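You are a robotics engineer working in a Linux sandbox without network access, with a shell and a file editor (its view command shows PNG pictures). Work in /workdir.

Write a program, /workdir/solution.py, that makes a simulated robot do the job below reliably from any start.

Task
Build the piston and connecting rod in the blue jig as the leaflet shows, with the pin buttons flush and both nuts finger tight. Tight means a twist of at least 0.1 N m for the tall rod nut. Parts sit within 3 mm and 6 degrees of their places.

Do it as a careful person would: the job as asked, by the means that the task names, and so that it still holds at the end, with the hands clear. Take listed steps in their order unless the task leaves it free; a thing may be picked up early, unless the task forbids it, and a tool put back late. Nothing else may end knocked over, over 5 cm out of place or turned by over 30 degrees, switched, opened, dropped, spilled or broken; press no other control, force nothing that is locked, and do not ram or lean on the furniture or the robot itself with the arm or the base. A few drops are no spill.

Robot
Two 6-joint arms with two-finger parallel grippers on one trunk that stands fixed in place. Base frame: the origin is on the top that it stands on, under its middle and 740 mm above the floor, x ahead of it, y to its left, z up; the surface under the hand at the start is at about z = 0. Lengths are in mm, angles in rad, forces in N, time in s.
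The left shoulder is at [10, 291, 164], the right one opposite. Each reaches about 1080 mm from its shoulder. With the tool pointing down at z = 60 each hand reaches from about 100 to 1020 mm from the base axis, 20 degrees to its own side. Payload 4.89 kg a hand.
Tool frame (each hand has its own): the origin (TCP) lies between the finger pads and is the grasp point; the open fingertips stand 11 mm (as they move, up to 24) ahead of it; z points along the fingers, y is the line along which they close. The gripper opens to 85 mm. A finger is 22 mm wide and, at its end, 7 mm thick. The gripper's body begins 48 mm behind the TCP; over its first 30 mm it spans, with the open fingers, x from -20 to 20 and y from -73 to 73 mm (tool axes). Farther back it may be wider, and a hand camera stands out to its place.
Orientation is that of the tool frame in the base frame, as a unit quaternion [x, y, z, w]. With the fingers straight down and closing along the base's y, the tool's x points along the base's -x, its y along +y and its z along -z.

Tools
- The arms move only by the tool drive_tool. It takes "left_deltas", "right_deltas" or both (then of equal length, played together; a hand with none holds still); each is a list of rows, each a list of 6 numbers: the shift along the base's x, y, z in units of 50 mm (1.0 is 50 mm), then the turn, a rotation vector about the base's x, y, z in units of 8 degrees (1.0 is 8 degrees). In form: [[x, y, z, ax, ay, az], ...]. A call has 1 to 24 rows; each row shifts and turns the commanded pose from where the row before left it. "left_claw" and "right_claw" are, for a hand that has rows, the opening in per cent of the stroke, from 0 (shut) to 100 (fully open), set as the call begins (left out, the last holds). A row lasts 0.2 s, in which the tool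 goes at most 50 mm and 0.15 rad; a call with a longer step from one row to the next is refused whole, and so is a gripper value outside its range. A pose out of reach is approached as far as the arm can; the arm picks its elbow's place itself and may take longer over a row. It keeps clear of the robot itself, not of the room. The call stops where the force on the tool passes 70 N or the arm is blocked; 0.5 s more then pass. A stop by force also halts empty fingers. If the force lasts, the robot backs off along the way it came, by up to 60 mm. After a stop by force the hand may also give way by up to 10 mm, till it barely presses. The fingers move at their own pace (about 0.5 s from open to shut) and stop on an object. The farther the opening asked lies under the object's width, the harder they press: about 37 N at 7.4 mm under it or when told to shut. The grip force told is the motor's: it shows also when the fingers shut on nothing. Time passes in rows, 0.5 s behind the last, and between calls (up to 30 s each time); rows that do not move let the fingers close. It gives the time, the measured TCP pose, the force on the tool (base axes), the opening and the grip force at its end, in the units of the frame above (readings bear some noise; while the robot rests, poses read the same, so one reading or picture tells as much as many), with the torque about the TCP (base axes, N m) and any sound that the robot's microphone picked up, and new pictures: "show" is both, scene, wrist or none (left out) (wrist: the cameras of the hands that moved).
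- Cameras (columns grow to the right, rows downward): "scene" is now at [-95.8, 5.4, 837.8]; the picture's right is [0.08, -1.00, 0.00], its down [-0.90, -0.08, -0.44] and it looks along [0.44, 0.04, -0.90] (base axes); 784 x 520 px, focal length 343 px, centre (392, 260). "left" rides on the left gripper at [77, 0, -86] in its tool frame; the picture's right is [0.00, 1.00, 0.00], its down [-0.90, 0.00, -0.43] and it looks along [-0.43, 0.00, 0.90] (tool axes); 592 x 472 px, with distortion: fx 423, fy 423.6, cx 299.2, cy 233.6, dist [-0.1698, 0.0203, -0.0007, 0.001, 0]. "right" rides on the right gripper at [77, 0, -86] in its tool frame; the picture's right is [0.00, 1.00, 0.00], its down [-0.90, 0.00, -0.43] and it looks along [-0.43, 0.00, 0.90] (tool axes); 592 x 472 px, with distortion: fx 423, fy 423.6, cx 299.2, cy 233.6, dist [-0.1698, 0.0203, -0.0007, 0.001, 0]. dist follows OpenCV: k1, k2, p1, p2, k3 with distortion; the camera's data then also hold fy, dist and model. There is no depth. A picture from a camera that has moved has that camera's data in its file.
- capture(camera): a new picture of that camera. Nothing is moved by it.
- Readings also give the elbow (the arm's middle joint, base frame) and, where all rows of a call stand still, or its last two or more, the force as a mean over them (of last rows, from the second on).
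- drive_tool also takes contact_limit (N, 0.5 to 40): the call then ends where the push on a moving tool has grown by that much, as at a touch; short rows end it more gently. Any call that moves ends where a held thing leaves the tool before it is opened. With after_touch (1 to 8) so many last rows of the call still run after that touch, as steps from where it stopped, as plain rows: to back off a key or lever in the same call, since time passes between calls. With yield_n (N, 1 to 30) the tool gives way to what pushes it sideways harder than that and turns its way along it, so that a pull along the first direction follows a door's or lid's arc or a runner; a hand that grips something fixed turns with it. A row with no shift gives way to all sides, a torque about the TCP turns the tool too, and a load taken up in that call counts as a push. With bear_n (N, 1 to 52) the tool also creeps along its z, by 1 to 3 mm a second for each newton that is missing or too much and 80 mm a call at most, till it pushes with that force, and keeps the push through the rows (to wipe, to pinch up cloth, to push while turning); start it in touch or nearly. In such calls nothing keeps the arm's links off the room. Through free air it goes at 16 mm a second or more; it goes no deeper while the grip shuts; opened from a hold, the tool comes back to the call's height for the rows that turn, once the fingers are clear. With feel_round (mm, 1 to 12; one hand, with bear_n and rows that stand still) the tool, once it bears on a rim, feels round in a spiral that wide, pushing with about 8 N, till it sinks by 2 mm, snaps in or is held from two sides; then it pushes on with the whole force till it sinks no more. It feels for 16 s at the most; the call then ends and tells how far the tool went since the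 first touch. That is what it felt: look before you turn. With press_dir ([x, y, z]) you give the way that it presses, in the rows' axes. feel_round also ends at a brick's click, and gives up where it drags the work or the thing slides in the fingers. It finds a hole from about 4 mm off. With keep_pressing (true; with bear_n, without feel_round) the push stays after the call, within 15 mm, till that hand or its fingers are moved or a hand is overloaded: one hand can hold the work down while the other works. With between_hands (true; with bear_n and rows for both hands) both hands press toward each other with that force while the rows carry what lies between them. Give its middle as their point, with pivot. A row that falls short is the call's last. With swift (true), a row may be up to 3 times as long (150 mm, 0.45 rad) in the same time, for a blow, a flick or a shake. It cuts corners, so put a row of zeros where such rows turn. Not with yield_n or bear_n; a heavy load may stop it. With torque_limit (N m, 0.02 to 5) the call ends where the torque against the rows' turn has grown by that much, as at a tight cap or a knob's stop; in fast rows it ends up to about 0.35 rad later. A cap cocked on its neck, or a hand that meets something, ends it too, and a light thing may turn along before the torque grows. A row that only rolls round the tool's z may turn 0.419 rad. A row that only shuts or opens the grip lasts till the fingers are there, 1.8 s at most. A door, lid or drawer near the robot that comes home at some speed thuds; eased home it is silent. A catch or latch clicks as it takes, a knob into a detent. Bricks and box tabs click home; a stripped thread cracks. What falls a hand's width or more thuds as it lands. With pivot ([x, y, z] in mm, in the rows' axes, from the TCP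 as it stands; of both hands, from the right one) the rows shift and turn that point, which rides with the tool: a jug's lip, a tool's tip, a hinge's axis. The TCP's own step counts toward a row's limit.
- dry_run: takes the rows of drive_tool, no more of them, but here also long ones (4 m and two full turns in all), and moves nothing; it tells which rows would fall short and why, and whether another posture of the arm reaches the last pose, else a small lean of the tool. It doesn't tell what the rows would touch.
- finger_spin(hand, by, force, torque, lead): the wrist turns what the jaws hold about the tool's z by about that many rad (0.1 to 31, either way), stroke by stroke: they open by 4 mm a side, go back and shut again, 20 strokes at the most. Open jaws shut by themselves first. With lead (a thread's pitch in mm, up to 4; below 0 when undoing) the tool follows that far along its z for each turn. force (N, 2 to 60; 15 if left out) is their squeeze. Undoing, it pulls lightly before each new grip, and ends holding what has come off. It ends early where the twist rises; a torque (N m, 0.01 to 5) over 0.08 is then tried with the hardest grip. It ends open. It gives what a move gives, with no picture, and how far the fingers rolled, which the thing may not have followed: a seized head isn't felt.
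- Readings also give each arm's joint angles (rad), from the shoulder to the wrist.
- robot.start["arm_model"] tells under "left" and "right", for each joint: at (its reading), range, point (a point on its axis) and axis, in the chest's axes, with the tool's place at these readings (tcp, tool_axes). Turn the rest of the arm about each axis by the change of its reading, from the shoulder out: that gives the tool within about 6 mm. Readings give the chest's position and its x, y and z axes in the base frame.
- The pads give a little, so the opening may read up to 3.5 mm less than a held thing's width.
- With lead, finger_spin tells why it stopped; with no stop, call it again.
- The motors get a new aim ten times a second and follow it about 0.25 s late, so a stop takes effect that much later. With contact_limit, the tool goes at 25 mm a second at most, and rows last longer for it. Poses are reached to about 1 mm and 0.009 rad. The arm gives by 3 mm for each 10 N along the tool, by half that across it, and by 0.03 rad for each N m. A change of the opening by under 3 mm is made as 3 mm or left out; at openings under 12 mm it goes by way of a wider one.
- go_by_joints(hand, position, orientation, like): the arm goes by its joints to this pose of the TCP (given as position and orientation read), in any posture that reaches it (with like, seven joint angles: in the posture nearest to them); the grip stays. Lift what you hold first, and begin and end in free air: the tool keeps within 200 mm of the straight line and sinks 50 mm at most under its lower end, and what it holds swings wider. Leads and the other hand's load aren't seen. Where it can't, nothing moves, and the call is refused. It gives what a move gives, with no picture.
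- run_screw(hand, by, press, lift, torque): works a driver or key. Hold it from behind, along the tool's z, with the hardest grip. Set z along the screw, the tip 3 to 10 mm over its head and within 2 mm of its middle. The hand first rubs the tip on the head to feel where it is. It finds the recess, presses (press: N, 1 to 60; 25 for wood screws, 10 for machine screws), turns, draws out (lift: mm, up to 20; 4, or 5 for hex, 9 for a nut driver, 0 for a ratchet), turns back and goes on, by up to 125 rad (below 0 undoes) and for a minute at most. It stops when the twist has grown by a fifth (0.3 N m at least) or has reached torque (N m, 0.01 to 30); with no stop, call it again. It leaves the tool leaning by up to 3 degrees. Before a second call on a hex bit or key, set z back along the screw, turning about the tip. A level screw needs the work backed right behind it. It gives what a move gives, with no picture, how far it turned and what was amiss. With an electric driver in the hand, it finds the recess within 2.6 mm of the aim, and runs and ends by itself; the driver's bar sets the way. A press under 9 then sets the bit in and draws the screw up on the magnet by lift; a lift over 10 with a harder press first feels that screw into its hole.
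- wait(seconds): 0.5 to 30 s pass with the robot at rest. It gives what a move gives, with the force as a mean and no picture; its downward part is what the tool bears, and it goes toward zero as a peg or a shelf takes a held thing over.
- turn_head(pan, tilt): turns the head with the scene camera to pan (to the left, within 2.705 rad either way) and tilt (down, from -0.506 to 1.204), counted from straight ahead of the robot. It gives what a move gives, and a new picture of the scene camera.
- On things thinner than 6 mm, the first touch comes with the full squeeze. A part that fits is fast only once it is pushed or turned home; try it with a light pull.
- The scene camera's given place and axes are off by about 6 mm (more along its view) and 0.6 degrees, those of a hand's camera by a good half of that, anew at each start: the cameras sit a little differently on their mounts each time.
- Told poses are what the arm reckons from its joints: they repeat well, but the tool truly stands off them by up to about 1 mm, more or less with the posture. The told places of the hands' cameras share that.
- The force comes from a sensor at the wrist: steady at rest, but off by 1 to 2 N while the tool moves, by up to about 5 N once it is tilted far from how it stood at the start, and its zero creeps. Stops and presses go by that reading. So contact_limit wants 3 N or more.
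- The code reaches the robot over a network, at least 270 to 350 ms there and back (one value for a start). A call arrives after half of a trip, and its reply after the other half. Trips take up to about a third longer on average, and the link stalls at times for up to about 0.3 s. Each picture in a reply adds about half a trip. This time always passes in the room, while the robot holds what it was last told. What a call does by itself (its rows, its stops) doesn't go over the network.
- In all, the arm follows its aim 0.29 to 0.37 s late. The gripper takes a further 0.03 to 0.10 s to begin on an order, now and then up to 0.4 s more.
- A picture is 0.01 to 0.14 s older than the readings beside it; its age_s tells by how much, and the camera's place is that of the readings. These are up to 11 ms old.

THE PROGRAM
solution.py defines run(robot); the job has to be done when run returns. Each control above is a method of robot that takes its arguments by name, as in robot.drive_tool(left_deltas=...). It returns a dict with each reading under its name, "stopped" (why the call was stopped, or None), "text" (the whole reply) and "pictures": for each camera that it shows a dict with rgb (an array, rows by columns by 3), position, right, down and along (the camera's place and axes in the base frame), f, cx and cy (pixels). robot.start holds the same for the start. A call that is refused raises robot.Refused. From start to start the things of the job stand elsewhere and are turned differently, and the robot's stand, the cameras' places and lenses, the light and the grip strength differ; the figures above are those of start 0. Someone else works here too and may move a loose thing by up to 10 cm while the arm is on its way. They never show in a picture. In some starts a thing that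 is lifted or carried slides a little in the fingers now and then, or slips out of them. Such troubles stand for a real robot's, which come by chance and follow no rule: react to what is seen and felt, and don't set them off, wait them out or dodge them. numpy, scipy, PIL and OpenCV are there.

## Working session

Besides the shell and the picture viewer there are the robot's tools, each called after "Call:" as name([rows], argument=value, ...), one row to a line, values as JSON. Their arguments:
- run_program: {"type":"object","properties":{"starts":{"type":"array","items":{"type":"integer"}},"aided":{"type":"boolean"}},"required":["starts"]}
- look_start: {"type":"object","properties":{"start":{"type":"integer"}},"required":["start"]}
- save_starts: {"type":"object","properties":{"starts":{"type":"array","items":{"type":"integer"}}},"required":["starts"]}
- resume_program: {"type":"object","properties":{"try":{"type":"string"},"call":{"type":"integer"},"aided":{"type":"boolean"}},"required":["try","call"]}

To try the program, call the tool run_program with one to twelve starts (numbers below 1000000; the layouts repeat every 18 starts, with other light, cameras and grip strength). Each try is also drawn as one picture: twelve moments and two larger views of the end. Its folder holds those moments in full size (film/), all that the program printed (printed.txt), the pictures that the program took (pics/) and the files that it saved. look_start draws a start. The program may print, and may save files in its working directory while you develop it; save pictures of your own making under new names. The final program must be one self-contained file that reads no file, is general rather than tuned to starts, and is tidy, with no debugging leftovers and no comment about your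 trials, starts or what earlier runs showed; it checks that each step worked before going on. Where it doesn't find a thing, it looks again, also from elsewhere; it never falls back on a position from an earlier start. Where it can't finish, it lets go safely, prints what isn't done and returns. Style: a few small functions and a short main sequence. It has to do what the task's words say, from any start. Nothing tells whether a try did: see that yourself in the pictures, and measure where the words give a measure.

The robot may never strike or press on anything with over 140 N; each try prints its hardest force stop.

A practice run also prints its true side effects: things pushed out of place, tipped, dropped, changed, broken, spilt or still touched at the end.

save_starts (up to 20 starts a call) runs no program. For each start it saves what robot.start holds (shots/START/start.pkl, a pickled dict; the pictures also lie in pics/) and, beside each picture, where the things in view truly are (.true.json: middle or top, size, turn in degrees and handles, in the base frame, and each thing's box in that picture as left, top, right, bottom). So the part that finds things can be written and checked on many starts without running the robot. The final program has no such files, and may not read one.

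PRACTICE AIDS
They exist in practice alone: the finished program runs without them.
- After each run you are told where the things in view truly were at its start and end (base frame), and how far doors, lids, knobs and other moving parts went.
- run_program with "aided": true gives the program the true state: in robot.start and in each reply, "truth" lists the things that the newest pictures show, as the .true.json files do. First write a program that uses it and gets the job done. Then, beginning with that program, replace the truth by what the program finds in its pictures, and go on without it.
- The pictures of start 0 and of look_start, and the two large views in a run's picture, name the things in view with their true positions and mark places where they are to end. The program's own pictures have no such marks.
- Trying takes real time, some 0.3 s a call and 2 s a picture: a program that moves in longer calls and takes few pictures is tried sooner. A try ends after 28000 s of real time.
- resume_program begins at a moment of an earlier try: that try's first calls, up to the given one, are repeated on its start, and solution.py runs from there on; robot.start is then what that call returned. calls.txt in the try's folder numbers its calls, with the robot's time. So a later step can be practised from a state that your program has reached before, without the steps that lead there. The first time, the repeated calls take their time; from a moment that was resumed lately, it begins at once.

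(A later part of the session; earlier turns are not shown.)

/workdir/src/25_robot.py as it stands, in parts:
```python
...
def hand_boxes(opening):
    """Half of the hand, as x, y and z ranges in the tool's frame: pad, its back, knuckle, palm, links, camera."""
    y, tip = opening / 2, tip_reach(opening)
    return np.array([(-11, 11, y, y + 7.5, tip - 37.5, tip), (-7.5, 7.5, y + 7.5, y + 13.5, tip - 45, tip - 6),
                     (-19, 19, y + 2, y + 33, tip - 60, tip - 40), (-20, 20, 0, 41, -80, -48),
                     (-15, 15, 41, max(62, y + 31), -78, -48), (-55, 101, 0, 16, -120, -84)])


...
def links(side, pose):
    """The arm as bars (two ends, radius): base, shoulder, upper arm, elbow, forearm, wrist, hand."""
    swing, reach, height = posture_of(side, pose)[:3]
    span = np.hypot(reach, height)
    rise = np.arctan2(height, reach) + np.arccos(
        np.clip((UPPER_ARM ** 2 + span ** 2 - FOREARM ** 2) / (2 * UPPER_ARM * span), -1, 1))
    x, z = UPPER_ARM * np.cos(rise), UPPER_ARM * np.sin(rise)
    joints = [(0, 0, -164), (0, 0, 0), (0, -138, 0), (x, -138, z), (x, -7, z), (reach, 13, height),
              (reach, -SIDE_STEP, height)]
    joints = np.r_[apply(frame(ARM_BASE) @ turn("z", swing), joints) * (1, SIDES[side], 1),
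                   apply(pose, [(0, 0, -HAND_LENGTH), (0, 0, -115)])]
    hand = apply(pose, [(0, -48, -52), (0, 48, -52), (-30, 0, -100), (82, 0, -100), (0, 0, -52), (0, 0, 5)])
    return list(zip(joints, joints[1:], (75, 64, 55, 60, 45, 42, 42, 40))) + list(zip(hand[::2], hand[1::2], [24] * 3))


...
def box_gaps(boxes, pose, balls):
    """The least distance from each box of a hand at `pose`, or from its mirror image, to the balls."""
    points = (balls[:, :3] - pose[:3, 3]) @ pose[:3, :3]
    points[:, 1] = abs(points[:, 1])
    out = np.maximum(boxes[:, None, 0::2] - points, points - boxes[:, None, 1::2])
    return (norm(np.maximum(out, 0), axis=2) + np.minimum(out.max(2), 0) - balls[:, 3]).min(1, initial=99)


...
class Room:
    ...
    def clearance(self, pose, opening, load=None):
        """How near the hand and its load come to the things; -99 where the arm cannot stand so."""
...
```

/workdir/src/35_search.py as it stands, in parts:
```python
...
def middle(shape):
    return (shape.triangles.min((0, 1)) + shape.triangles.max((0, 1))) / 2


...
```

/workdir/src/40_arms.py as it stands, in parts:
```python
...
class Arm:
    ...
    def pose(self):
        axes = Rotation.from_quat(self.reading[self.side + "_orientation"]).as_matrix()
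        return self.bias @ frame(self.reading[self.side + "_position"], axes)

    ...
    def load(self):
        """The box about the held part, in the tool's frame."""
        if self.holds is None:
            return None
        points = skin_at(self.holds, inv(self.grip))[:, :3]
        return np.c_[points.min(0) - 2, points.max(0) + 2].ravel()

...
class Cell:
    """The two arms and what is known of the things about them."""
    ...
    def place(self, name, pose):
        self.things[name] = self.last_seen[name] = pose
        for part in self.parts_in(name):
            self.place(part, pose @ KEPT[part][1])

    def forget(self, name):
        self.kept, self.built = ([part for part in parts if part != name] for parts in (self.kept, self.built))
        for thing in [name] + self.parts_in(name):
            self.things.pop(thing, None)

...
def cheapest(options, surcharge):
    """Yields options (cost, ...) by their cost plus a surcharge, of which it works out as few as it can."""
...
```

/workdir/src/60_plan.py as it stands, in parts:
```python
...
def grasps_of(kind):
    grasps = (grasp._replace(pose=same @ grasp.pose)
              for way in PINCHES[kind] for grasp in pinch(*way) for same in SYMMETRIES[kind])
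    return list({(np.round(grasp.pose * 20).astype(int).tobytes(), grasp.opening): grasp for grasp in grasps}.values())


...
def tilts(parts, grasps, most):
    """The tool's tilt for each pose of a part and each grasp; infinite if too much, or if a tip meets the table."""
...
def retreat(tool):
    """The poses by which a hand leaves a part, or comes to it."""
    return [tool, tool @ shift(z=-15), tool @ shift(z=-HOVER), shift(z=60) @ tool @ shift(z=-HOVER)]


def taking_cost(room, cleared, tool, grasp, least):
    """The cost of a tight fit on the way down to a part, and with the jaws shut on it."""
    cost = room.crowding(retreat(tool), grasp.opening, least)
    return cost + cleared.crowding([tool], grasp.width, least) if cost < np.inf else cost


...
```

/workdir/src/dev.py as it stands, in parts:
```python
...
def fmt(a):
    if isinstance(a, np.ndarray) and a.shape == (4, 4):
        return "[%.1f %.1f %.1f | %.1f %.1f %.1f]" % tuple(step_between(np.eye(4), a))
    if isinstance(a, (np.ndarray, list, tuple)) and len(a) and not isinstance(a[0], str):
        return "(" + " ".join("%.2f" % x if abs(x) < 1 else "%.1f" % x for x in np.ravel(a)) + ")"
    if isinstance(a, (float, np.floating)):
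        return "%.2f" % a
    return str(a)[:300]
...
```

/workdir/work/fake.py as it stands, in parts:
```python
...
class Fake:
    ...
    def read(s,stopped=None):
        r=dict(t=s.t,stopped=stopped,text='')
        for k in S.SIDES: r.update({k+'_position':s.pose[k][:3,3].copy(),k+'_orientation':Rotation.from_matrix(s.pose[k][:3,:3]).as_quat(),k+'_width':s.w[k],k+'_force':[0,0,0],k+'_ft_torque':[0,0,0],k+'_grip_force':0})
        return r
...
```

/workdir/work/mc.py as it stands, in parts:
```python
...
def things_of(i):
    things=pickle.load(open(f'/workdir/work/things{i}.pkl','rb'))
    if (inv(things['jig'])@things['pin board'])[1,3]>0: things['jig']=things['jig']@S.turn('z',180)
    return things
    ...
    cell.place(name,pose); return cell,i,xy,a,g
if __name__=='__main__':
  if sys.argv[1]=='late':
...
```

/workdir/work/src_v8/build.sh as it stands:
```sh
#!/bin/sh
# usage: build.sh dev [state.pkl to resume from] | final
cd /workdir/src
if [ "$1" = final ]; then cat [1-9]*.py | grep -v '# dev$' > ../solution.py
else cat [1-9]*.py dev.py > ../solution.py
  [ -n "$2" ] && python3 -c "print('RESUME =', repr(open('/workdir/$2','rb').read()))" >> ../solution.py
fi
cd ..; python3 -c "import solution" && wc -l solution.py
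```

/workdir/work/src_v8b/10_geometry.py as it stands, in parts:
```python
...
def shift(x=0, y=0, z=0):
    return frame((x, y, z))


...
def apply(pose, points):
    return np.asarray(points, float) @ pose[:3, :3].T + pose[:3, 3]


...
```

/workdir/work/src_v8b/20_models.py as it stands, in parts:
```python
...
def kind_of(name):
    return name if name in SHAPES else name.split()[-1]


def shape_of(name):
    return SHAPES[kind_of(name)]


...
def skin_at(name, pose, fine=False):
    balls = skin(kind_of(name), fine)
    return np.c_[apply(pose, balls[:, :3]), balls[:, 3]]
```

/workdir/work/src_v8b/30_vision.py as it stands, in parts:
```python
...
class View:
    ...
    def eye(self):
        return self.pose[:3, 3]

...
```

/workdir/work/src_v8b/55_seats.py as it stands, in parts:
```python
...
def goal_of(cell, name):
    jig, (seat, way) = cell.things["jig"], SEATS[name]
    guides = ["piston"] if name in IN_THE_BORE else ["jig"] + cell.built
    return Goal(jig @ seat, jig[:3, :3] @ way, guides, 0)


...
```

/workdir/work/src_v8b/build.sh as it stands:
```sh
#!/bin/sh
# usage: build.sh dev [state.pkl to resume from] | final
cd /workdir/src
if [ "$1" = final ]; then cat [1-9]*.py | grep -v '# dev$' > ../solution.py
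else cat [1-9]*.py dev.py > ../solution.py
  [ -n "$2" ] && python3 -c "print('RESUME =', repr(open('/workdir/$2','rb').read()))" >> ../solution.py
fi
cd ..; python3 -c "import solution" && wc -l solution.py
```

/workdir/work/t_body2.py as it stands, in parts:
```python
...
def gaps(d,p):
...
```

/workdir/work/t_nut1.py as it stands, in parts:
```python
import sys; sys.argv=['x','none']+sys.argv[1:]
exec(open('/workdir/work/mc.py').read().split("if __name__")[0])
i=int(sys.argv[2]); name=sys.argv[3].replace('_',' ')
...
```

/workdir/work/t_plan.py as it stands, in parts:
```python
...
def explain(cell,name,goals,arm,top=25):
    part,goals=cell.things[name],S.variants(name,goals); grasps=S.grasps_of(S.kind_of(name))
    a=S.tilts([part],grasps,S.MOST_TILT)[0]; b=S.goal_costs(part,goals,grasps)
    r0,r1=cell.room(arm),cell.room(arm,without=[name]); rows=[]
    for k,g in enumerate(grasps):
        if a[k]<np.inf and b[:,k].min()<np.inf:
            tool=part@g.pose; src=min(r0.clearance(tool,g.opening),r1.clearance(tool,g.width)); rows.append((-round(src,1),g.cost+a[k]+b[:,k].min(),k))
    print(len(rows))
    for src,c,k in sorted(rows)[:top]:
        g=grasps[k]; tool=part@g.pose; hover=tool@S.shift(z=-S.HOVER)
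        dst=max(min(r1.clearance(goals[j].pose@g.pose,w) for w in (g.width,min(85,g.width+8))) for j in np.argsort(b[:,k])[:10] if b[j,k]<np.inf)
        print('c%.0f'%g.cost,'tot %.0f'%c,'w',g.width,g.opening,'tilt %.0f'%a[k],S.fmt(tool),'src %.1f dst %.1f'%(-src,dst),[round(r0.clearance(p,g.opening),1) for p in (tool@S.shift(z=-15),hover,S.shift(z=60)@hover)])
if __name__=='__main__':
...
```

```bash
cd /workdir && cat > work/t_nut2.py <<'E'
import sys; sys.argv=['x','none']+sys.argv[1:]
exec(open('/workdir/work/mc.py').read().split("if __name__")[0])
i=int(sys.argv[2]); name=sys.argv[3].replace('_',' ')
cell=S.Cell(Fake()); things=things_of(i)
for n,p in things.items(): cell.place(n,p)
for n in S.SEATS:
    if n==name: break
    cell.forget(n); cell.place(n,S.goal_of(cell,n).pose@S.shift(y={'pin':21,'button':6}.get(S.kind_of(n),0))); cell.built.append(n)
part=cell.things[name]; print(part.round(2), S.apply(part,S.middle(S.shape_of(name))))
grasps=S.grasps_of(S.kind_of(name)); T=S.tilts([part],grasps,56)[0]
res=[]
for arm in cell.arms:
    room=cell.room(arm); cleared=cell.room(arm,without=[name])
    for t,g in zip(T,grasps):
        if t<np.inf:
            tool=part@g.pose
            c=[room.clearance(p,g.opening) for p in S.retreat(tool)]+[cleared.clearance(tool,g.width)]
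            res.append((min(c),arm.side,t,g.cost,g.opening,tool,c))
res.sort(key=lambda r:-r[0]); print(len(res))
for r in res[:14]:
    tool=r[5]; worst={}
    for n,p in list(cell.things.items())+[('stand',np.eye(4))]:
        pts=S.skin_at(n,p,True)[:,:3]; gaps=S.box_gaps(S.hand_boxes(r[4]),tool,np.c_[pts,np.zeros(len(pts))])
        if gaps.min()<4: worst[n]=(int(gaps.argmin()),round(float(gaps.min()),1))
    print('%.1f'%r[0],r[1],'tilt %.0f'%r[2],r[3],r[4],'z',tool[:3,2].round(2),'x',tool[:3,0].round(2),S.fmt(r[6]),worst)
E
export OMP_NUM_THREADS=1 OPENBLAS_NUM_THREADS=1; timeout 500 python3 work/t_nut2.py 1 second_nut; cat shots/1/pics/*scene*.true.json 2>/dev/null | python3 -c "
import sys,json
d=json.load(sys.stdin)
for t in (d if isinstance(d,list) else d.get('things',d)): 
    if 'nut' in t['name']: print(t)"; ls shots/1 shots/1/pics; for r in runs/019_start1 runs/020_start19 runs/022_start19; do grep -a "nut" $r/log.txt | head -12 | cut -c1-200; done
```

```text
[[-1.0000e-01 -1.4000e-01 -9.8000e-01  1.0246e+02]
 [-9.9000e-01  1.0000e-02  1.0000e-01 -1.2780e+01]
 [ 0.0000e+00  9.9000e-01 -1.4000e-01  8.6200e+00]
 [ 0.0000e+00  0.0000e+00  0.0000e+00  1.0000e+00]] [ 94.87809421 -11.98718719   7.54649252]
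688
-2.1 left tilt 19 193 28 z [-0.16 -0.29 -0.94] x [ 0.98 -0.15 -0.12] (-2.1 1.4 -0.37 5.5 -2.1) {'jig': (3, 3.2), 'stand': (3, 3.4)}
-2.1 left tilt 19 203 21 z [-0.16 -0.29 -0.94] x [ 0.98 -0.15 -0.12] (-2.1 1.4 -0.37 4.5 -2.1) {'jig': (3, 3.2), 'second nut': (0, 1.9), 'stand': (3, 3.4)}
-2.1 right tilt 19 193 28 z [-0.16 -0.29 -0.94] x [ 0.98 -0.15 -0.12] (-2.1 1.4 -0.37 5.5 -2.1) {'jig': (3, 3.2), 'stand': (3, 3.4)}
-2.1 right tilt 19 203 21 z [-0.16 -0.29 -0.94] x [ 0.98 -0.15 -0.12] (-2.1 1.4 -0.37 4.5 -2.1) {'jig': (3, 3.2), 'second nut': (0, 1.9), 'stand': (3, 3.4)}
-3.9 left tilt 18 193 28 z [-0.16 -0.27 -0.95] x [ 0.97 -0.21 -0.1 ] (-3.9 1.6 2.1 4.5 -3.9) {'jig': (5, 1.7), 'stand': (3, 0.8)}
-3.9 left tilt 18 203 21 z [-0.16 -0.27 -0.95] x [ 0.97 -0.21 -0.1 ] (-3.9 1.6 2.1 7.2 -3.9) {'jig': (5, 1.7), 'second nut': (0, 2.0), 'stand': (3, 0.8)}
-3.9 right tilt 18 193 28 z [-0.16 -0.27 -0.95] x [ 0.97 -0.21 -0.1 ] (-3.9 1.6 2.1 4.5 -3.9) {'jig': (5, 1.7), 'stand': (3, 0.8)}
-3.9 right tilt 18 203 21 z [-0.16 -0.27 -0.95] x [ 0.97 -0.21 -0.1 ] (-3.9 1.6 2.1 7.2 -3.9) {'jig': (5, 1.7), 'second nut': (0, 2.0), 'stand': (3, 0.8)}
-5.6 left tilt 16 96 28.4 z [-0.15 -0.24 -0.96] x [ 0.98 -0.17 -0.11] (-5.6 -1.2 -1.2 4.7 -5.6) {'stand': (3, -3.0)}
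-5.6 left tilt 16 106 21.4 z [-0.15 -0.24 -0.96] x [ 0.98 -0.17 -0.11] (-5.6 -1.2 -1.2 4.3 -5.6) {'second nut': (0, 3.4), 'stand': (3, -3.0)}
-5.6 right tilt 16 96 28.4 z [-0.15 -0.24 -0.96] x [ 0.98 -0.17 -0.11] (-5.6 -1.2 -1.2 4.7 -5.6) {'stand': (3, -3.0)}
-5.6 right tilt 16 106 21.4 z [-0.15 -0.24 -0.96] x [ 0.98 -0.17 -0.11] (-5.6 -1.2 -1.2 4.3 -5.6) {'second nut': (0, 3.4), 'stand': (3, -3.0)}
-6.8 left tilt 18 193 28 z [-0.16 -0.27 -0.95] x [ 0.97 -0.21 -0.1 ] (-6.8 -2.0 -3.9 4.9 -6.8) {'jig': (5, -2.0)}
-6.8 left tilt 18 203 21 z [-0.16 -0.27 -0.95] x [ 0.97 -0.21 -0.1 ] (-6.8 -2.0 -3.9 4.6 -6.8) {'jig': (5, -2.0), 'second nut': (0, 1.9)}
{'name': 'tall rod nut', 'centre': [300.0, 3.0, 8.0], 'size': [17.0, 17.0, 15.0], 'yaw': -30.0, 'tilt': 0, 'foot_top_z': [0.0, 15.0], 'box': [390, 212, 396, 219]}
shots/1:
pics
start.pkl

shots/1/pics:
000_left.json
000_left.png
000_left.true.json
000_right.json
000_right.png
000_right.true.json
000_scene.json
000_scene.png
000_scene.true.json
 120.2 locate first nut [300.2 3.4 0.0 | 0.0 -0.0 -178.3] 0.91
 120.2 locate second nut [84.5 -10.8 8.6 | 76.3 73.3 63.7] 0.51
 120.2 closely second nut [0.0 0.0 0.0 | 0.0 0.0 0.0] 0
 120.2 locate second nut [84.5 -10.8 8.6 | 76.3 73.3 63.7] 0.51
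 120.2 closely second nut [0.0 0.0 0.0 | 0.0 0.0 0.0] 0
 201.4 locate second nut [84.5 -10.8 8.6 | 76.3 73.3 63.7] 0.51
 201.4 closely second nut [0.0 0.0 0.0 | 0.0 0.0 0.0] 0
 201.4 locate second nut [84.5 -10.8 8.6 | 76.3 73.3 63.7] 0.51
 201.4 closely second nut [0.0 0.0 0.0 | 0.0 0.0 0.0] 0
 262.4 locate second nut [84.5 -10.8 8.6 | 76.3 73.3 63.7] 0.51
 262.4 closely second nut [0.0 0.0 0.0 | 0.0 0.0 0.0] 0
 262.4 locate second nut [84.5 -10.8 8.6 | 76.3 73.3 63.7] 0.51
 120.2 locate first nut [300.2 3.6 0.0 | -0.0 -0.0 7.1] 0.90
 120.2 locate second nut [84.6 -10.8 8.6 | 76.4 73.2 63.7] 0.52
 164.4 closely second nut [102.4 -11.0 8.6 | 74.8 -75.6 -65.7] 0.52
 982.3 ===== first nut cpu 235.05 MB 546 21:14
1003.4 take first nut left [7.0 -0.0 32.0 | -180.0 0.0 0.0] 27 17.50 (0.00 0.00)
1003.4 confirm first nut [-0.9 -0.3 0.0 | 0.0 0.0 -3.9] 0.85
1018.7 in hand first nut (0.78 0.46 -0.45 -1.1 2.0 -0.01) -> (-0.01 0.05 -1.0) 0.72
1027.1 feed first nut (0.00 0.00 0.00) -1.36 (-0.50 -0.60 0.20)
1032.0 inspect first nut [0.0 0.0 0.2 | -0.1 0.7 0.2] 0.87
1044.9 nut height [0.4 -0.0 8.2 | 0.0 0.0 28.6] 0.80
1147.8 nut height [0.1 0.1 0.6 | -0.0 -0.0 15.2] 0.78
1147.8 ===== second nut cpu 257.79 MB 546 21:18
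```

```bash
cd /workdir && diff work/src_v8b/25_robot.py src/25_robot.py; cat src/20_models.py; sed -n 1,174p src/10_geometry.py
```

```text
75c75
<     joints = [(0, 0, -164), (0, 0, 0), (0, -138, 0), (x, -138, z), (x, -7, z), (reach, -7, height),
---
>     joints = [(0, 0, -164), (0, 0, 0), (0, -138, 0), (x, -138, z), (x, -7, z), (reach, 13, height),
137c137
<         gaps = np.r_[box_gaps(boxes, pose, near), ball_gap(arm, self.rough[::3]) + 3]
---
>         gaps = np.r_[box_gaps(boxes, pose, near), ball_gap(arm, self.rough[::3]) - 3]


# ---------------------------------------------------------------- the things of the job

ALONG_Y = turn("x", -90)
PISTON_RADIUS, PIN_HALF, STUD_X, STUD_TOP, CAP_SEAT = 28.0, 21.2, 28.6, 33.2, 19.8
JIG_FLOOR, PIN_LEVEL, SPLIT_LEVEL = 36.0, 62.9, 151.0


def jig_shape():
    cheek = [(10.5, 131), (16.9, 131), (16.9, 142.8), (12.5, 142.8), (10.5, 138.2)]
    half = (slab([(35.6, 10), (50, 10), (50, 131), (31.1, 131), (31.1, 120.1), (35.6, 120.1)], -16.9, 16.9)
            + slab([(37.6, 131), (50, 131), (50, 142.8), (39.7, 142.8), (37.6, 138.2)], -10.5, 10.5)
            + slab(cheek, 31.1, 50).at(turn("z", -90)) + slab(cheek, -50, -31.1).at(turn("z", 90)))
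    for side in (-1, 1):
        half += lathe([(5.8, 10), (5.8, 13.8)], 6).at(shift(55.4, side * 51.3))
        half += stroke([(side * 1.2, 35.2, 10.05), (side * 1.2, 61, 10.05)], (0, 0, 1))
    return (half.twice() + box(-65.6, 65.6, -61.8, 61.8, 0, 10) + box(-35.1, 35.1, -35.1, 35.1, 10, JIG_FLOOR)
            + lathe([(33.9, JIG_FLOOR), (33.9, 41.9), (30, 41.9), (30, JIG_FLOOR)], 40, False))


def piston_shape():
    x, z = np.array(arc(8.2, 0, 360, 25)).T
    y = np.sqrt(PISTON_RADIUS ** 2 - x * x)
    boss = lathe([(7.5, 10.6), (12, 10.6), (12, 24.6)], 20, False).at(shift(z=26.9) @ ALONG_Y)
    bore = stroke(np.c_[x, y + 0.05, z + 26.9], unit(np.c_[x, y, 0 * x]))
    wall = lathe([(PISTON_RADIUS, 0), (PISTON_RADIUS, 48), (24.6, 48), (24.6, 8)], 40, False)
    return wall + (boss + bore).twice() + Shape(triangles=lathe([(27, 0), (27, 8)], 12).triangles)


def rod_shape():
    big_end = slab([(-37, 0), (-37, -19.8)] + arc(24.5, 234, 306, 7) + [(37, -19.8), (37, 0)]
                   + arc(19.2, 360, 180, 15), -10, 10)
    shank = slab([(-11.8, -22), (-7, -79), (7, -79), (11.8, -22)], -5.5, 5.5)
    eye = lathe([(8, -9.2), (12.1, -9.2), (12.1, 9.2), (8, 9.2)], 20, False).at(shift(z=-88) @ ALONG_Y)
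    stud = lathe([(3.85, 0), (3.85, STUD_TOP - 1.5), (2.75, STUD_TOP)], 14).at(shift(STUD_X))
    return big_end + shank + eye + stud.twice()


def pin_shape():
    profile = [(4.2, -PIN_HALF), (6.4, -PIN_HALF), (7.05, 1.4 - PIN_HALF)]
    return lathe(profile + [(r, -z) for r, z in profile[::-1]], 24, False).at(ALONG_Y) + Shape(
        triangles=lathe([(6, 2 - PIN_HALF), (6, PIN_HALF - 2)], 8).at(ALONG_Y).triangles)


def shell_shape():
    def band(inner, outer, y0, y1):
        return slab(arc(outer, 180, 360, 15) + arc(inner, 360, 180, 15), y0, y1)
    return band(16.9, 19, -11.1, 11.1) + band(16.9, 23.5, 11.1, 12.6).twice()


def cap_shape():
    half = [(36.7, 0), (36.7, CAP_SEAT)] + arc(24.8, 53, 69, 3) + [(8.9, 34.8)]
    holes = (rim(4.4, CAP_SEAT + 0.05) + rim(4.4, -0.05, -1)).at(shift(STUD_X)).twice()
    return slab(half + [(-x, z) for x, z in half[::-1]] + arc(19, 180, 0, 15), -9.8, 9.8) + holes


def nut_shape():
    hexagon = lathe([(7.55, 2), (7.55, 15.4)], 6)
    return lathe([(8.3, 0), (8.3, 1.5), (6.5, 2.3)], 20) + hexagon + rim(4.1, 15.45) + rim(4.1, -0.05, -1)


def rack_shape():
    post = (box(27.3, 47.9, -19.7, 19.7, 9.8, 95) + box(38, 47.9, -19.7, 19.7, 95, 102)
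            + box(27.3, 38, 11.7, 19.7, 95, 102) + box(27.3, 38, -19.7, -11.7, 95, 102))
    return box(-52, 52, -34, 34, 0, 9.8) + post.twice()


def vee_block(x, y, half, top, mouth, thick):
    outline = [(-half, 12), (half, 12), (half, top), (mouth, top), (0, top - mouth), (-mouth, top), (-half, top)]
    return slab(outline, -thick / 2, thick / 2).at(shift(x, y))


def button_post(x, y):
    return box(x - 9, x + 9, y - 6, y + 6, 12, 47)


SHAPES = {
    "jig": jig_shape(),
    "rack": rack_shape(),
    "pin board": box(-55, 55, -48, 48, 0, 12) + vee_block(28, 0, 17, 37.4, 9, 12) + button_post(-30, 12.2),
    "bearing board": (box(-85, 85, -95, 95, 0, 12) + vee_block(45, 55, 26.8, 39.3, 18.7, 14)
                      + vee_block(45, -5, 29, 38.7, 21, 14) + button_post(-55, 72.4)),
    "stand": lathe([(50, 0), (50, 48), (36, 50), (36, 92)]) + box(-130, 74, -27, 27, 92, 108),
    "leaflet": slab([(-96, 4), (80, 4), (60, 269), (56, 269)], -210, 210),
    "piston": piston_shape(),
    "rod": rod_shape(),
    "pin": pin_shape(),
    "button": lathe([(6, 0), (7, 1), (7, 5), (3.85, 5), (3.85, 16), (3, 17)], 20).at(ALONG_Y),
    "shell": shell_shape(),
    "gauge": lathe([(16.7, -13), (16.7, 13)], 32).at(ALONG_Y),
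    "cap": cap_shape(),
    "nut": nut_shape(),
}

# Where the holders keep their parts.
KEPT = {
    "rod": ("rack", shift(z=114.5)),
    "pin": ("pin board", shift(28, 0, 38.3)),
    "first button": ("pin board", shift(-30, -0.8, 37.4) @ turn("x", 4)),
    "second button": ("bearing board", shift(-55, 59.4, 37.4) @ turn("x", 4)),
    "lower shell": ("bearing board", shift(45, -5, 44.3)),
    "gauge": ("bearing board", shift(45, 55, 44.3)),
    "upper shell": ("bearing board", shift(45, -60, 12) @ turn("y", 180)),
}


def kind_of(name):
    return name if name in SHAPES else name.split()[-1]


def shape_of(name):
    return SHAPES[kind_of(name)]


@cache
def skin(kind, fine):
    """Balls (x, y, z, radius) that cover a thing: mere points if fine, else few and with some slack."""
    size = norm(np.ptp(SHAPES[kind].triangles, axis=(0, 1)))
    gap = max(1.2, size / 150) if fine else max(7, size / 25)
    points = SHAPES[kind].cloud(gap)
    return np.c_[points, np.full(len(points), 0 if fine else 0.6 * gap)]


def skin_at(name, pose, fine=False):
    balls = skin(kind_of(name), fine)
    return np.c_[apply(pose, balls[:, :3]), balls[:, 3]]
"""Builds the piston and connecting rod in the blue jig, in the leaflet's order.

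Lengths are in mm and angles in degrees; a pose is a 4 x 4 matrix. In the frames of the jig and of
the parts, x runs from tower to tower, y along the white line and z up.
"""
import heapq
from collections import namedtuple
from contextlib import suppress
from functools import cache, cached_property
from itertools import chain, islice, product

import cv2
import numpy as np
from numpy.linalg import inv, norm
from scipy.spatial import Delaunay, KDTree
from scipy.spatial.distance import cdist
from scipy.spatial.transform import Rotation


class Setback(Exception):
    """Something went wrong that another attempt may put right."""


class Unfinished(Exception):
    """The job cannot go on."""


# ---------------------------------------------------------------- poses

def frame(position=(0, 0, 0), axes=np.eye(3)):
    pose = np.eye(4)
    pose[:3, :3], pose[:3, 3] = axes, position
    return pose


def shift(x=0, y=0, z=0):
    return frame((x, y, z))


def twist(v):
    """The pose for a shift v[:3] and a rotation vector v[3:]."""
    return frame(v[:3], cv2.Rodrigues(np.radians(np.asarray(v[3:], float)))[0])


def turn(axis, angle):
    return twist(np.eye(6)[3 + "xyz".index(axis)] * angle)


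def step_between(a, b):
    """The shift and the rotation vector, along the base's axes, that lead from pose a to pose b."""
    return np.r_[b[:3, 3] - a[:3, 3], np.degrees(Rotation.from_matrix(b[:3, :3] @ a[:3, :3].T).as_rotvec())]


def stepped(pose, step):
    return frame(pose[:3, 3] + step[:3], twist(step)[:3, :3] @ pose[:3, :3])


def apart(a, b):
    """The distance and the angle between two poses."""
    step = step_between(a, b)
    return norm(step[:3]), norm(step[3:])


def line(a, b, pace=45):
    """The poses on the straight way from a to b, each a row of the drive tool from the last."""
    step = step_between(a, b)
    count = int(max(1, np.ceil(norm(step[:3]) / pace), np.ceil(norm(step[3:]) / 8.2)))
    return [stepped(a, step * k / count) for k in range(1, count + 1)]


def raised(pose, height):
    return shift(z=max(height - pose[2, 3], 0)) @ pose


def apply(pose, points):
    return np.asarray(points, float) @ pose[:3, :3].T + pose[:3, 3]


def unit(v):
    return v / (norm(v, axis=-1, keepdims=True) + 1e-12)


def heading(v):
    return np.degrees(np.arctan2(v[1], v[0]))


def wrap(angle, period=360):
    return (angle + period / 2) % period - period / 2


# ---------------------------------------------------------------- shapes

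class Shape:
    """A solid, as edges (two ends, the normals of the two faces) and as triangles that hide things."""

    def __init__(self, edges=(), sharp=(), triangles=()):
        self.edges = np.asarray(edges, float).reshape(-1, 4, 3)
        self.sharp = np.asarray(sharp, bool)
        self.triangles = np.asarray(triangles, float).reshape(-1, 3, 3)

    def __add__(self, other):
        return Shape(np.r_[self.edges, other.edges], np.r_[self.sharp, other.sharp],
                     np.r_[self.triangles, other.triangles])

    def at(self, pose):
        edges = self.edges @ pose[:3, :3].T
        edges[:, :2] += pose[:3, 3]
        return Shape(edges, self.sharp, apply(pose, self.triangles))

    def twice(self):
        return self + self.at(turn("z", 180))

    def cloud(self, gap):
        """Points about `gap` apart all over the skin."""
        a, b, c = self.triangles.transpose(1, 0, 2)
        corners = np.repeat(self.triangles, 1 + (2 * norm(np.cross(b - a, c - a), axis=1) / gap ** 2).astype(int), 0)
        points = np.einsum("ij,ijk->ik", np.random.default_rng(0).dirichlet([0.6] * 3, len(corners)), corners)
        return points[np.unique(np.round(points / gap) @ (1e8, 1e4, 1), return_index=True)[1]]


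def loft(rings, ends=True):
    """The skin over closed outlines that run anticlockwise as seen from the last of them."""
    a = np.asarray(rings, float)
    b = np.roll(a, -1, 1)
    side = unit(np.cross(b[1:] - a[:-1], a[1:] - b[:-1]))
    axis = unit(np.cross(a - a.mean(1, keepdims=True), b - a).sum((0, 1)))
    end = np.broadcast_to(axis, a[:1].shape)
    face = np.r_[-end, side, end]
    edges = np.r_[np.stack([a, b, face[:-1], face[1:]], 2).reshape(-1, 4, 3),
                  np.stack([a[:-1], a[1:], side, np.roll(side, 1, 1)], 2).reshape(-1, 4, 3)]
    triangles = [np.stack([a[:-1], b[:-1], b[1:]], 2), np.stack([a[:-1], b[1:], a[1:]], 2)]
    for ring in (a[0], a[-1]) if ends else ():
        flat = (ring @ np.linalg.svd(axis[None])[2][1:].T).astype(np.float32)
        triangles += [ring[t] for t in Delaunay(flat, qhull_options="QJ").simplices
                      if cv2.pointPolygonTest(flat, flat[t].mean(0).tolist(), False) > 0]
    sharp = (edges[:, 2] * edges[:, 3]).sum(1) < np.cos(np.radians(35))
    return Shape(edges, sharp, np.concatenate([t.reshape(-1, 3, 3) for t in triangles]))


def box(x0, x1, y0, y1, z0, z1):
    return loft([[(x0, y0, z), (x1, y0, z), (x1, y1, z), (x0, y1, z)] for z in (z0, z1)])


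def arc(radius, start, end, count):
    return [(radius * np.cos(a), radius * np.sin(a)) for a in np.radians(np.linspace(start, end, count))]


def lathe(profile, sides=24, ends=True):
    """A (radius, z) profile turned about z."""
    return loft([[(x, y, z) for x, y in arc(r, 0, 360, sides + 1)[:-1]] for r, z in profile], ends)


def slab(outline, y0, y1):
    """An anticlockwise (x, z) outline drawn out along y."""
    return loft([[(x, y, z) for x, z in outline] for y in (y1, y0)])


def bar(a, b, radius):
    """A round bar from a to b with its ends drawn out."""
    along = np.linalg.svd((b - a)[None])[2][::-1].T
    length = (b - a) @ along[:, 2]
    ends = sorted([-0.7 * radius * np.sign(length), length + 0.7 * radius * np.sign(length)])
    return lathe([(radius, z) for z in ends], 8).at(frame(a, along))


def stroke(points, normals):
    """A line on a face: a painted mark or a hole's rim."""
    points = np.asarray(points, float)
    normals = np.broadcast_to(normals, points.shape)[:-1]
    return Shape(np.stack([points[:-1], points[1:], normals, normals], 1), np.ones(len(normals)))


def rim(radius, z, facing=1):
    return stroke([(x, y, z) for x, y in arc(radius, 0, 360, 21)], (0, 0, facing))
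```

```bash
cd /workdir && sed -i 's/(75, 64, 55, 60, 45, 42, 42, 40)/(75, 64, 55, 60, 45, 42, 42, 35)/' src/25_robot.py && src/build.sh dev && export OMP_NUM_THREADS=1 OPENBLAS_NUM_THREADS=1; (timeout 500 python3 work/t_nut2.py 7 first_nut > work/a.txt &); timeout 500 python3 work/t_nut2.py 1 second_nut; timeout 300 python3 work/t_nut1.py 1 second_nut | cut -c1-260; cat work/a.txt
```

```text
2209 solution.py
[[-1.0000e-01 -1.4000e-01 -9.8000e-01  1.0246e+02]
 [-9.9000e-01  1.0000e-02  1.0000e-01 -1.2780e+01]
 [ 0.0000e+00  9.9000e-01 -1.4000e-01  8.6200e+00]
 [ 0.0000e+00  0.0000e+00  0.0000e+00  1.0000e+00]] [ 94.87809421 -11.98718719   7.54649252]
688
0.8 left tilt 18 203 21 z [-0.16 -0.27 -0.95] x [ 0.97 -0.21 -0.1 ] (0.80 1.6 2.1 7.2 0.80) {'jig': (5, 1.7), 'second nut': (0, 2.0), 'stand': (3, 0.8)}
0.8 right tilt 18 203 21 z [-0.16 -0.27 -0.95] x [ 0.97 -0.21 -0.1 ] (0.80 1.6 2.1 7.2 0.80) {'jig': (5, 1.7), 'second nut': (0, 2.0), 'stand': (3, 0.8)}
0.5 left tilt 18 193 28 z [-0.16 -0.27 -0.95] x [ 0.97 -0.21 -0.1 ] (0.54 1.6 2.1 4.5 0.80) {'jig': (5, 1.7), 'stand': (3, 0.8)}
0.5 right tilt 18 193 28 z [-0.16 -0.27 -0.95] x [ 0.97 -0.21 -0.1 ] (0.54 1.6 2.1 4.5 0.80) {'jig': (5, 1.7), 'stand': (3, 0.8)}
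-0.4 left tilt 19 193 28 z [-0.16 -0.29 -0.94] x [ 0.98 -0.15 -0.12] (0.17 1.4 -0.37 5.5 1.8) {'jig': (3, 3.2), 'stand': (3, 3.4)}
-0.4 left tilt 19 203 21 z [-0.16 -0.29 -0.94] x [ 0.98 -0.15 -0.12] (0.86 1.4 -0.37 4.5 1.8) {'jig': (3, 3.2), 'second nut': (0, 1.9), 'stand': (3, 3.4)}
-0.4 right tilt 19 193 28 z [-0.16 -0.29 -0.94] x [ 0.98 -0.15 -0.12] (0.17 1.4 -0.37 5.5 1.8) {'jig': (3, 3.2), 'stand': (3, 3.4)}
-0.4 right tilt 19 203 21 z [-0.16 -0.29 -0.94] x [ 0.98 -0.15 -0.12] (0.86 1.4 -0.37 4.5 1.8) {'jig': (3, 3.2), 'second nut': (0, 1.9), 'stand': (3, 3.4)}
-3.0 left tilt 16 96 28.4 z [-0.15 -0.24 -0.96] x [ 0.98 -0.17 -0.11] (-3.0 -1.2 -1.2 4.7 -3.0) {'stand': (3, -3.0)}
-3.0 left tilt 16 106 21.4 z [-0.15 -0.24 -0.96] x [ 0.98 -0.17 -0.11] (-3.0 -1.2 -1.2 4.3 -3.0) {'second nut': (0, 3.4), 'stand': (3, -3.0)}
-3.0 right tilt 16 96 28.4 z [-0.15 -0.24 -0.96] x [ 0.98 -0.17 -0.11] (-3.0 -1.2 -1.2 4.7 -3.0) {'stand': (3, -3.0)}
-3.0 right tilt 16 106 21.4 z [-0.15 -0.24 -0.96] x [ 0.98 -0.17 -0.11] (-3.0 -1.2 -1.2 4.3 -3.0) {'second nut': (0, 3.4), 'stand': (3, -3.0)}
-3.9 left tilt 18 193 28 z [-0.16 -0.27 -0.95] x [ 0.97 -0.21 -0.1 ] (-2.0 -2.0 -3.9 4.9 -2.0) {'jig': (5, -2.0)}
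-3.9 left tilt 18 203 21 z [-0.16 -0.27 -0.95] x [ 0.97 -0.21 -0.1 ] (-2.0 -2.0 -3.9 4.6 -2.0) {'jig': (5, -2.0), 'second nut': (0, 1.9)}
{'jig': '[176.0 -29.0 0.0 | 0.0 0.0 -0.0]', 'leaflet': '[-190.3 14.0 1.3 | -0.0 0.0 179.6]', 'rack': '[18.3 -157.6 0.0 | -0.0 -0.0 176.6]', 'pin board': '[176.3 -330.8 -0.8 | 0.0 -0.0 -15.2]', 'second nut': '[102.5 -12.8 8.6 | 71.9 -79.9 -69.4]'}
spare 29.069841329
0.3 right cost 193 open 28 [93.6 -4.4 30.7 | 162.0 -16.4 -10.8] clr (0.54 1.6 2.1 4.5) then (0.54 0.07 80.7 25.5 0.54) [True, True] 33
0.3 right cost 193 open 28 [93.6 -4.4 30.7 | 162.0 -16.4 -10.8] clr (0.54 1.6 2.1 4.5) then (0.54 0.07 80.7 25.5 0.54) [True, True] 33
0.3 left cost 193 open 28 [93.6 -4.4 30.7 | 162.0 -16.4 -10.8] clr (0.54 1.6 2.1 4.5) then (0.54 0.07 80.7 25.5 0.54) [True, True] 34
0.3 left cost 193 open 28 [93.6 -4.4 30.7 | 162.0 -16.4 -10.8] clr (0.54 1.6 2.1 4.5) then (0.54 0.07 80.7 25.5 0.54) [True, True] 34
-1.5 right cost 193 open 28 [93.6 -4.4 30.7 | 162.0 -16.4 -10.8] clr (0.54 1.6 2.1 4.5) then (0.54 0.07 80.7 25.5 0.54) [True, True] 40
-1.5 right cost 193 open 28 [93.6 -4.4 30.7 | 162.0 -16.4 -10.8] clr (0.54 1.6 2.1 4.5) then (0.54 0.07 80.7 25.5 0.54) [True, True] 40
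-1.5 left cost 193 open 28 [93.6 -4.4 30.7 | 162.0 -16.4 -10.8] clr (0.54 1.6 2.1 4.5) then (0.54 0.07 80.7 25.5 0.54) [True, True] 41
-1.5 left cost 193 open 28 [93.6 -4.4 30.7 | 162.0 -16.4 -10.8] clr (0.54 1.6 2.1 4.5) then (0.54 0.07 80.7 25.5 0.54) [True, True] 42
-1.5 right cost 193 open 28 [93.6 -4.1 30.7 | 161.6 -10.8 -11.7] clr (0.17 1.4 -0.37 5.5) then (0.17 2.6 81.1 25.2 0.17) [False, False] 42
-1.5 right cost 193 open 28 [93.6 -4.1 30.7 | 161.6 -10.8 -11.7] clr (0.17 1.4 -0.37 5.5) then (0.17 2.6 81.1 25.2 0.17) [False, False] 42
-1.5 left cost 193 open 28 [93.6 -4.1 30.7 | 161.6 -10.8 -11.7] clr (0.17 1.4 -0.37 5.5) then (0.17 2.6 81.1 25.2 0.17) [False, False] 43
-1.5 left cost 193 open 28 [93.6 -4.1 30.7 | 161.6 -10.8 -11.7] clr (0.17 1.4 -0.37 5.5) then (0.17 2.6 81.1 25.2 0.17) [False, False] 43
```

```bash
cd /workdir && cat > work/t_nut3.py <<'E'
import sys; sys.argv=['x','none']+sys.argv[1:]
exec(open('/workdir/work/mc.py').read().split("if __name__")[0])
for i in map(int,sys.argv[2:]):
 for name in ('first nut','second nut','cap'):
  for full in (0,1):
    cell=S.Cell(Fake()); things=things_of(i)
    for n,p in things.items(): cell.place(n,p)
    for n in S.SEATS:
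        if n==name or not full: break
        cell.forget(n); cell.place(n,S.goal_of(cell,n).pose@S.shift(y={'pin':21,'button':6}.get(S.kind_of(n),0))); cell.built.append(n)
    part=cell.things[name]
    grasps=S.grasps_of(S.kind_of(name)); T=S.tilts([part],grasps,56)[0]
    rooms={arm:(cell.room(arm),cell.room(arm,without=[name])) for arm in cell.arms}
    opts=((t+g.cost,arm,g,t) for t,g in zip(T,grasps) if t<np.inf for arm in cell.arms)
    out=[]
    for c,arm,g,t in S.islice(S.cheapest(opts,lambda arm,g,t:S.taking_cost(*rooms[arm],part@g.pose,g,0.3)),3):
        tool=part@g.pose
        out.append('%s c%d t%d g%d clr%.1f'%(arm.side[0],c,t,g.cost,min(rooms[arm][0].clearance(p,g.opening) for p in S.retreat(tool))))
    if not full and out and int(out[0].split()[1][1:])<50: break
    print(i,name,'full' if full else 'empty',(inv(things['jig'])@part)[:3,3].round(),out,flush=True)
E
export OMP_NUM_THREADS=1 OPENBLAS_NUM_THREADS=1; (timeout 560 python3 work/t_nut3.py 0 1 2 3 4 5 6 7 8 > work/a.txt &); timeout 560 python3 work/t_nut3.py 9 10 11 12 13 14 15 16 17; sleep 15; cat work/a.txt
```

```text
12 second nut empty [76. -5.  9.] ['l c104 t7 g57 clr2.4', 'r c104 t7 g57 clr2.4', 'r c111 t22 g57 clr3.1']
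12 second nut full [76. -5.  9.] ['l c104 t7 g57 clr2.4', 'r c104 t7 g57 clr2.4', 'r c111 t22 g57 clr3.1']
15 first nut empty [-23. -45.  11.] []
15 first nut full [-23. -45.  11.] ['l c127 t15 g87 clr4.1', 'r c127 t15 g87 clr4.1', 'l c132 t15 g96 clr4.5']
15 second nut empty [ 82. -43.   9.] ['l c87 t7 g50 clr3.4', 'r c87 t7 g50 clr3.4', 'l c88 t7 g54 clr3.9']
15 second nut full [ 82. -43.   9.] ['l c87 t7 g50 clr3.4', 'r c87 t7 g50 clr3.4', 'l c88 t7 g54 clr3.9']
16 first nut empty [62. 32. 11.] ['r c69 t29 g17 clr4.5', 'r c82 t29 g27 clr3.5', 'l c90 t30 g27 clr1.8']
16 first nut full [62. 32. 11.] ['r c69 t29 g17 clr4.5', 'r c82 t29 g27 clr3.5', 'l c90 t30 g27 clr1.8']
1 second nut empty [-74.  16.   9.] ['l c283 t18 g193 clr0.5', 'r c283 t18 g193 clr0.5', 'l c288 t18 g203 clr0.8']
1 second nut full [-74.  16.   9.] ['l c283 t18 g193 clr0.5', 'r c283 t18 g193 clr0.5', 'l c288 t18 g203 clr0.8']
3 first nut empty [ 88. 324.  -1.] ['r c66 t29 g17 clr5.4', 'l c67 t30 g17 clr5.3', 'r c67 t30 g17 clr5.3']
3 first nut full [ 88. 324.  -1.] ['r c66 t29 g17 clr5.4', 'l c67 t30 g17 clr5.3', 'r c67 t30 g17 clr5.3']
4 second nut empty [-31.  53.  10.] ['l c57 t15 g17 clr3.9', 'r c57 t15 g17 clr3.9', 'r c60 t0 g17 clr1.8']
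4 second nut full [-31.  53.  10.] ['l c57 t15 g17 clr3.9', 'r c57 t15 g17 clr3.9', 'l c68 t15 g27 clr3.5']
7 first nut empty [-46.  28.  10.] []
7 first nut full [-46.  28.  10.] []
```

```bash
cd /workdir && export OMP_NUM_THREADS=1 OPENBLAS_NUM_THREADS=1; timeout 500 python3 work/t_nut2.py 7 first_nut; grep -a -n "nut" runs/032_start79/log.txt | cut -c1-220 | head -50
```

```text
[[  0.46  -0.89  -0.   317.45]
 [  0.89   0.46   0.   -47.68]
 [ -0.    -0.     1.     9.96]
 [  0.     0.     0.     1.  ]] [317.4496339  -47.68210842  17.66327411]
5040
-0.2 right tilt 30 96 28.4 z [-0.37  0.34 -0.87] x [ 0.64 -0.58 -0.5 ] (1.5 8.0 16.5 17.5 -0.19) {'jig': (0, 1.5)}
-0.2 right tilt 30 106 21.4 z [-0.37  0.34 -0.87] x [ 0.64 -0.58 -0.5 ] (0.02 8.0 16.1 17.1 -0.19) {'jig': (0, 0.0), 'first nut': (0, 3.4)}
-1.0 right tilt 30 87 28.4 z [-0.37  0.34 -0.87] x [ 0.64 -0.58 -0.5 ] (-0.19 6.5 15.1 15.5 -1.0) {'jig': (0, -0.2)}
-1.0 right tilt 30 97 21.4 z [-0.37  0.34 -0.87] x [ 0.64 -0.58 -0.5 ] (-0.96 5.9 14.8 15.2 -1.0) {'jig': (0, -1.0), 'first nut': (0, 3.4)}
-1.3 left tilt 45 96 28.4 z [-0.52  0.48 -0.71] x [-0.52  0.48  0.71] (-0.87 5.3 22.4 25.4 -1.3) {'jig': (0, -0.9)}
-1.3 left tilt 45 106 21.4 z [-0.52  0.48 -0.71] x [-0.52  0.48  0.71] (-1.2 5.0 21.9 24.9 -1.3) {'jig': (0, -1.2), 'first nut': (0, 3.4)}
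-1.3 right tilt 45 96 28.4 z [-0.52  0.48 -0.71] x [-0.52  0.48  0.71] (-0.87 5.3 22.4 25.4 -1.3) {'jig': (0, -0.9)}
-1.3 right tilt 45 106 21.4 z [-0.52  0.48 -0.71] x [-0.52  0.48  0.71] (-1.2 5.0 21.9 24.9 -1.3) {'jig': (0, -1.2), 'first nut': (0, 3.4)}
-1.3 right tilt 45 96 28.4 z [-0.52  0.48 -0.71] x [ 0.52 -0.48 -0.71] (-0.87 5.3 18.2 25.4 -1.3) {'jig': (0, -0.9)}
-1.3 right tilt 45 106 21.4 z [-0.52  0.48 -0.71] x [ 0.52 -0.48 -0.71] (-1.2 5.0 18.2 24.9 -1.3) {'jig': (0, -1.2), 'first nut': (0, 3.4)}
-1.4 right tilt 45 193 28 z [-0.52  0.48 -0.71] x [ 0.48 -0.52 -0.71] (0.25 8.0 17.0 24.2 -1.4) {'jig': (0, 0.3)}
-1.4 left tilt 45 193 28 z [-0.52  0.48 -0.71] x [-0.48  0.52  0.71] (0.25 8.0 23.1 24.2 -1.4) {'jig': (0, 0.3)}
-1.4 right tilt 45 193 28 z [-0.52  0.48 -0.71] x [-0.48  0.52  0.71] (0.25 8.0 23.1 24.2 -1.4) {'jig': (0, 0.3)}
-1.4 left tilt 45 203 21 z [-0.52  0.48 -0.71] x [-0.48  0.52  0.71] (-1.4 8.0 22.6 23.8 -1.4) {'jig': (0, -1.4), 'first nut': (0, 3.2)}
26: 100.6 locate first nut [165.0 -33.5 0.0 | 0.0 0.0 47.0] 0.83
27: 100.6 locate second nut [318.7 -48.3 10.0 | -0.0 -0.0 54.9] 0.81
247:1038.6 ===== first nut cpu 248.92 MB 116 795 04:18
248:1050.0 take first nut right [-7.0 0.0 32.0 | 0.0 180.0 0.0] 27 17.50 (0.00 0.00)
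250:1050.0 confirm first nut [0.6 -0.4 0.0 | 0.0 -0.0 -3.9] 0.84
252:1065.9 in hand first nut (0.08 0.05 0.38 0.81 -1.3 0.00) -> (0.01 0.01 0.91) 0.67
254:1070.8 feed first nut (0.00 0.00 0.00) 0.41 (0.10 0.10 0.40) BORE pis -0.4 pin 1.6 but 19.6
255:1075.0 pic 83 right fnut(243 -20 186 t0)
257:1075.0 inspect first nut [0.5 0.1 0.3 | 0.0 -0.8 0.1] 0.80 0.79
260:1082.9 nut height [-0.1 -0.1 8.1 | 0.0 -0.0 28.0] 0.80
264:1184.2 nut height [0.1 -0.1 -0.0 | 0.1 0.0 13.6] 0.80
273:1223.4 ===== second nut cpu 256.93 MB 118 795 04:23
274:1266.0 take second nut right [-4.6 -17.2 28.3 | -93.9 122.4 25.2] 28.40 96 (30.0 10.3)
276:1266.0 confirm second nut [0.1 2.4 0.1 | -0.0 -0.0 -0.5] 0.84
277:1270.7 SETBACK the fingers are held up on their way to the second nut
278:1280.2 pic 89 right snut(318 -48 18 t0)
279:1280.2 locate second nut [319.9 -48.3 10.0 | -0.0 -0.0 52.4] 0.69
280:1291.1 pic 90 right snut(318 -48 18 t0)
281:1298.2 pic 91 right snut(318 -48 18 t0)
282:1298.2 closely second nut [318.6 -48.4 10.1 | -0.0 -0.0 52.8] 0.79
284:1334.7 take second nut right [-0.0 -16.8 25.1 | -110.4 110.4 29.6] 29 57 (30.0 8.0)
286:1334.7 confirm second nut [-0.3 1.9 0.1 | 0.0 -0.0 2.4] 0.82
287:1349.6 SETBACK the fingers missed the second nut
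288:1359.2 pic 93 right snut(318 -48 18 t0)
289:1359.2 locate second nut [319.4 -48.5 10.0 | -0.0 0.0 90.0] 0.65
290:1370.2 pic 94 right snut(318 -48 18 t0)
291:1377.1 pic 95 right snut(318 -48 18 t0)
292:1377.1 closely second nut [318.4 -48.4 10.5 | 0.0 -0.0 55.3] 0.76
294:1413.6 take second nut right [-0.0 -16.8 25.1 | -110.4 110.4 29.6] 29 57 (30.0 8.0)
296:1413.6 confirm second nut [-0.5 1.6 0.0 | 0.0 0.0 0.3] 0.80
297:1420.5 SETBACK the fingers are held up on their way to the second nut
298:1429.7 pic 97 right snut(318 -48 18 t0)
299:1429.7 locate second nut [319.5 -48.1 10.6 | 2.5 -1.4 64.7] 0.65
300:1440.6 pic 98 right snut(318 -48 18 t0)
301:1447.5 pic 99 right snut(318 -48 18 t0)
302:1447.5 closely second nut [318.4 -48.4 10.4 | 0.0 -0.0 53.2] 0.76
304:1484.2 take second nut right [-0.0 -16.8 25.1 | -110.4 110.4 29.6] 29 57 (30.0 8.0)
306:1484.2 confirm second nut [-0.3 1.6 0.1 | 0.0 -0.0 1.5] 0.76
307:1495.9 SETBACK the fingers missed the second nut
308:1505.5 pic 101 right snut(318 -48 18 t0)
309:1505.5 locate second nut [320.0 -48.9 10.1 | -0.3 0.5 13.3] 0.69
310:1516.6 pic 102 right snut(318 -48 18 t0)
311:1523.6 pic 103 right snut(318 -48 18 t0)
312:1523.6 closely second nut [318.8 -48.3 10.0 | -0.0 -0.0 -127.4] 0.78
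314:1560.2 take second nut right [0.0 16.8 25.1 | 110.4 110.4 -29.6] 29 57 (30.0 8.0)
316:1560.2 confirm second nut [0.6 -2.0 0.1 | 0.0 0.0 2.5] 0.81
317:1565.9 SETBACK the fingers are held up on their way to the second nut
318:1575.2 pic 105 right snut(318 -48 18 t0)
319:1575.2 locate second nut [320.0 -48.5 10.2 | 0.9 -0.9 -10.9] 0.69
320:1585.8 pic 106 right snut(318 -48 18 t0)
```

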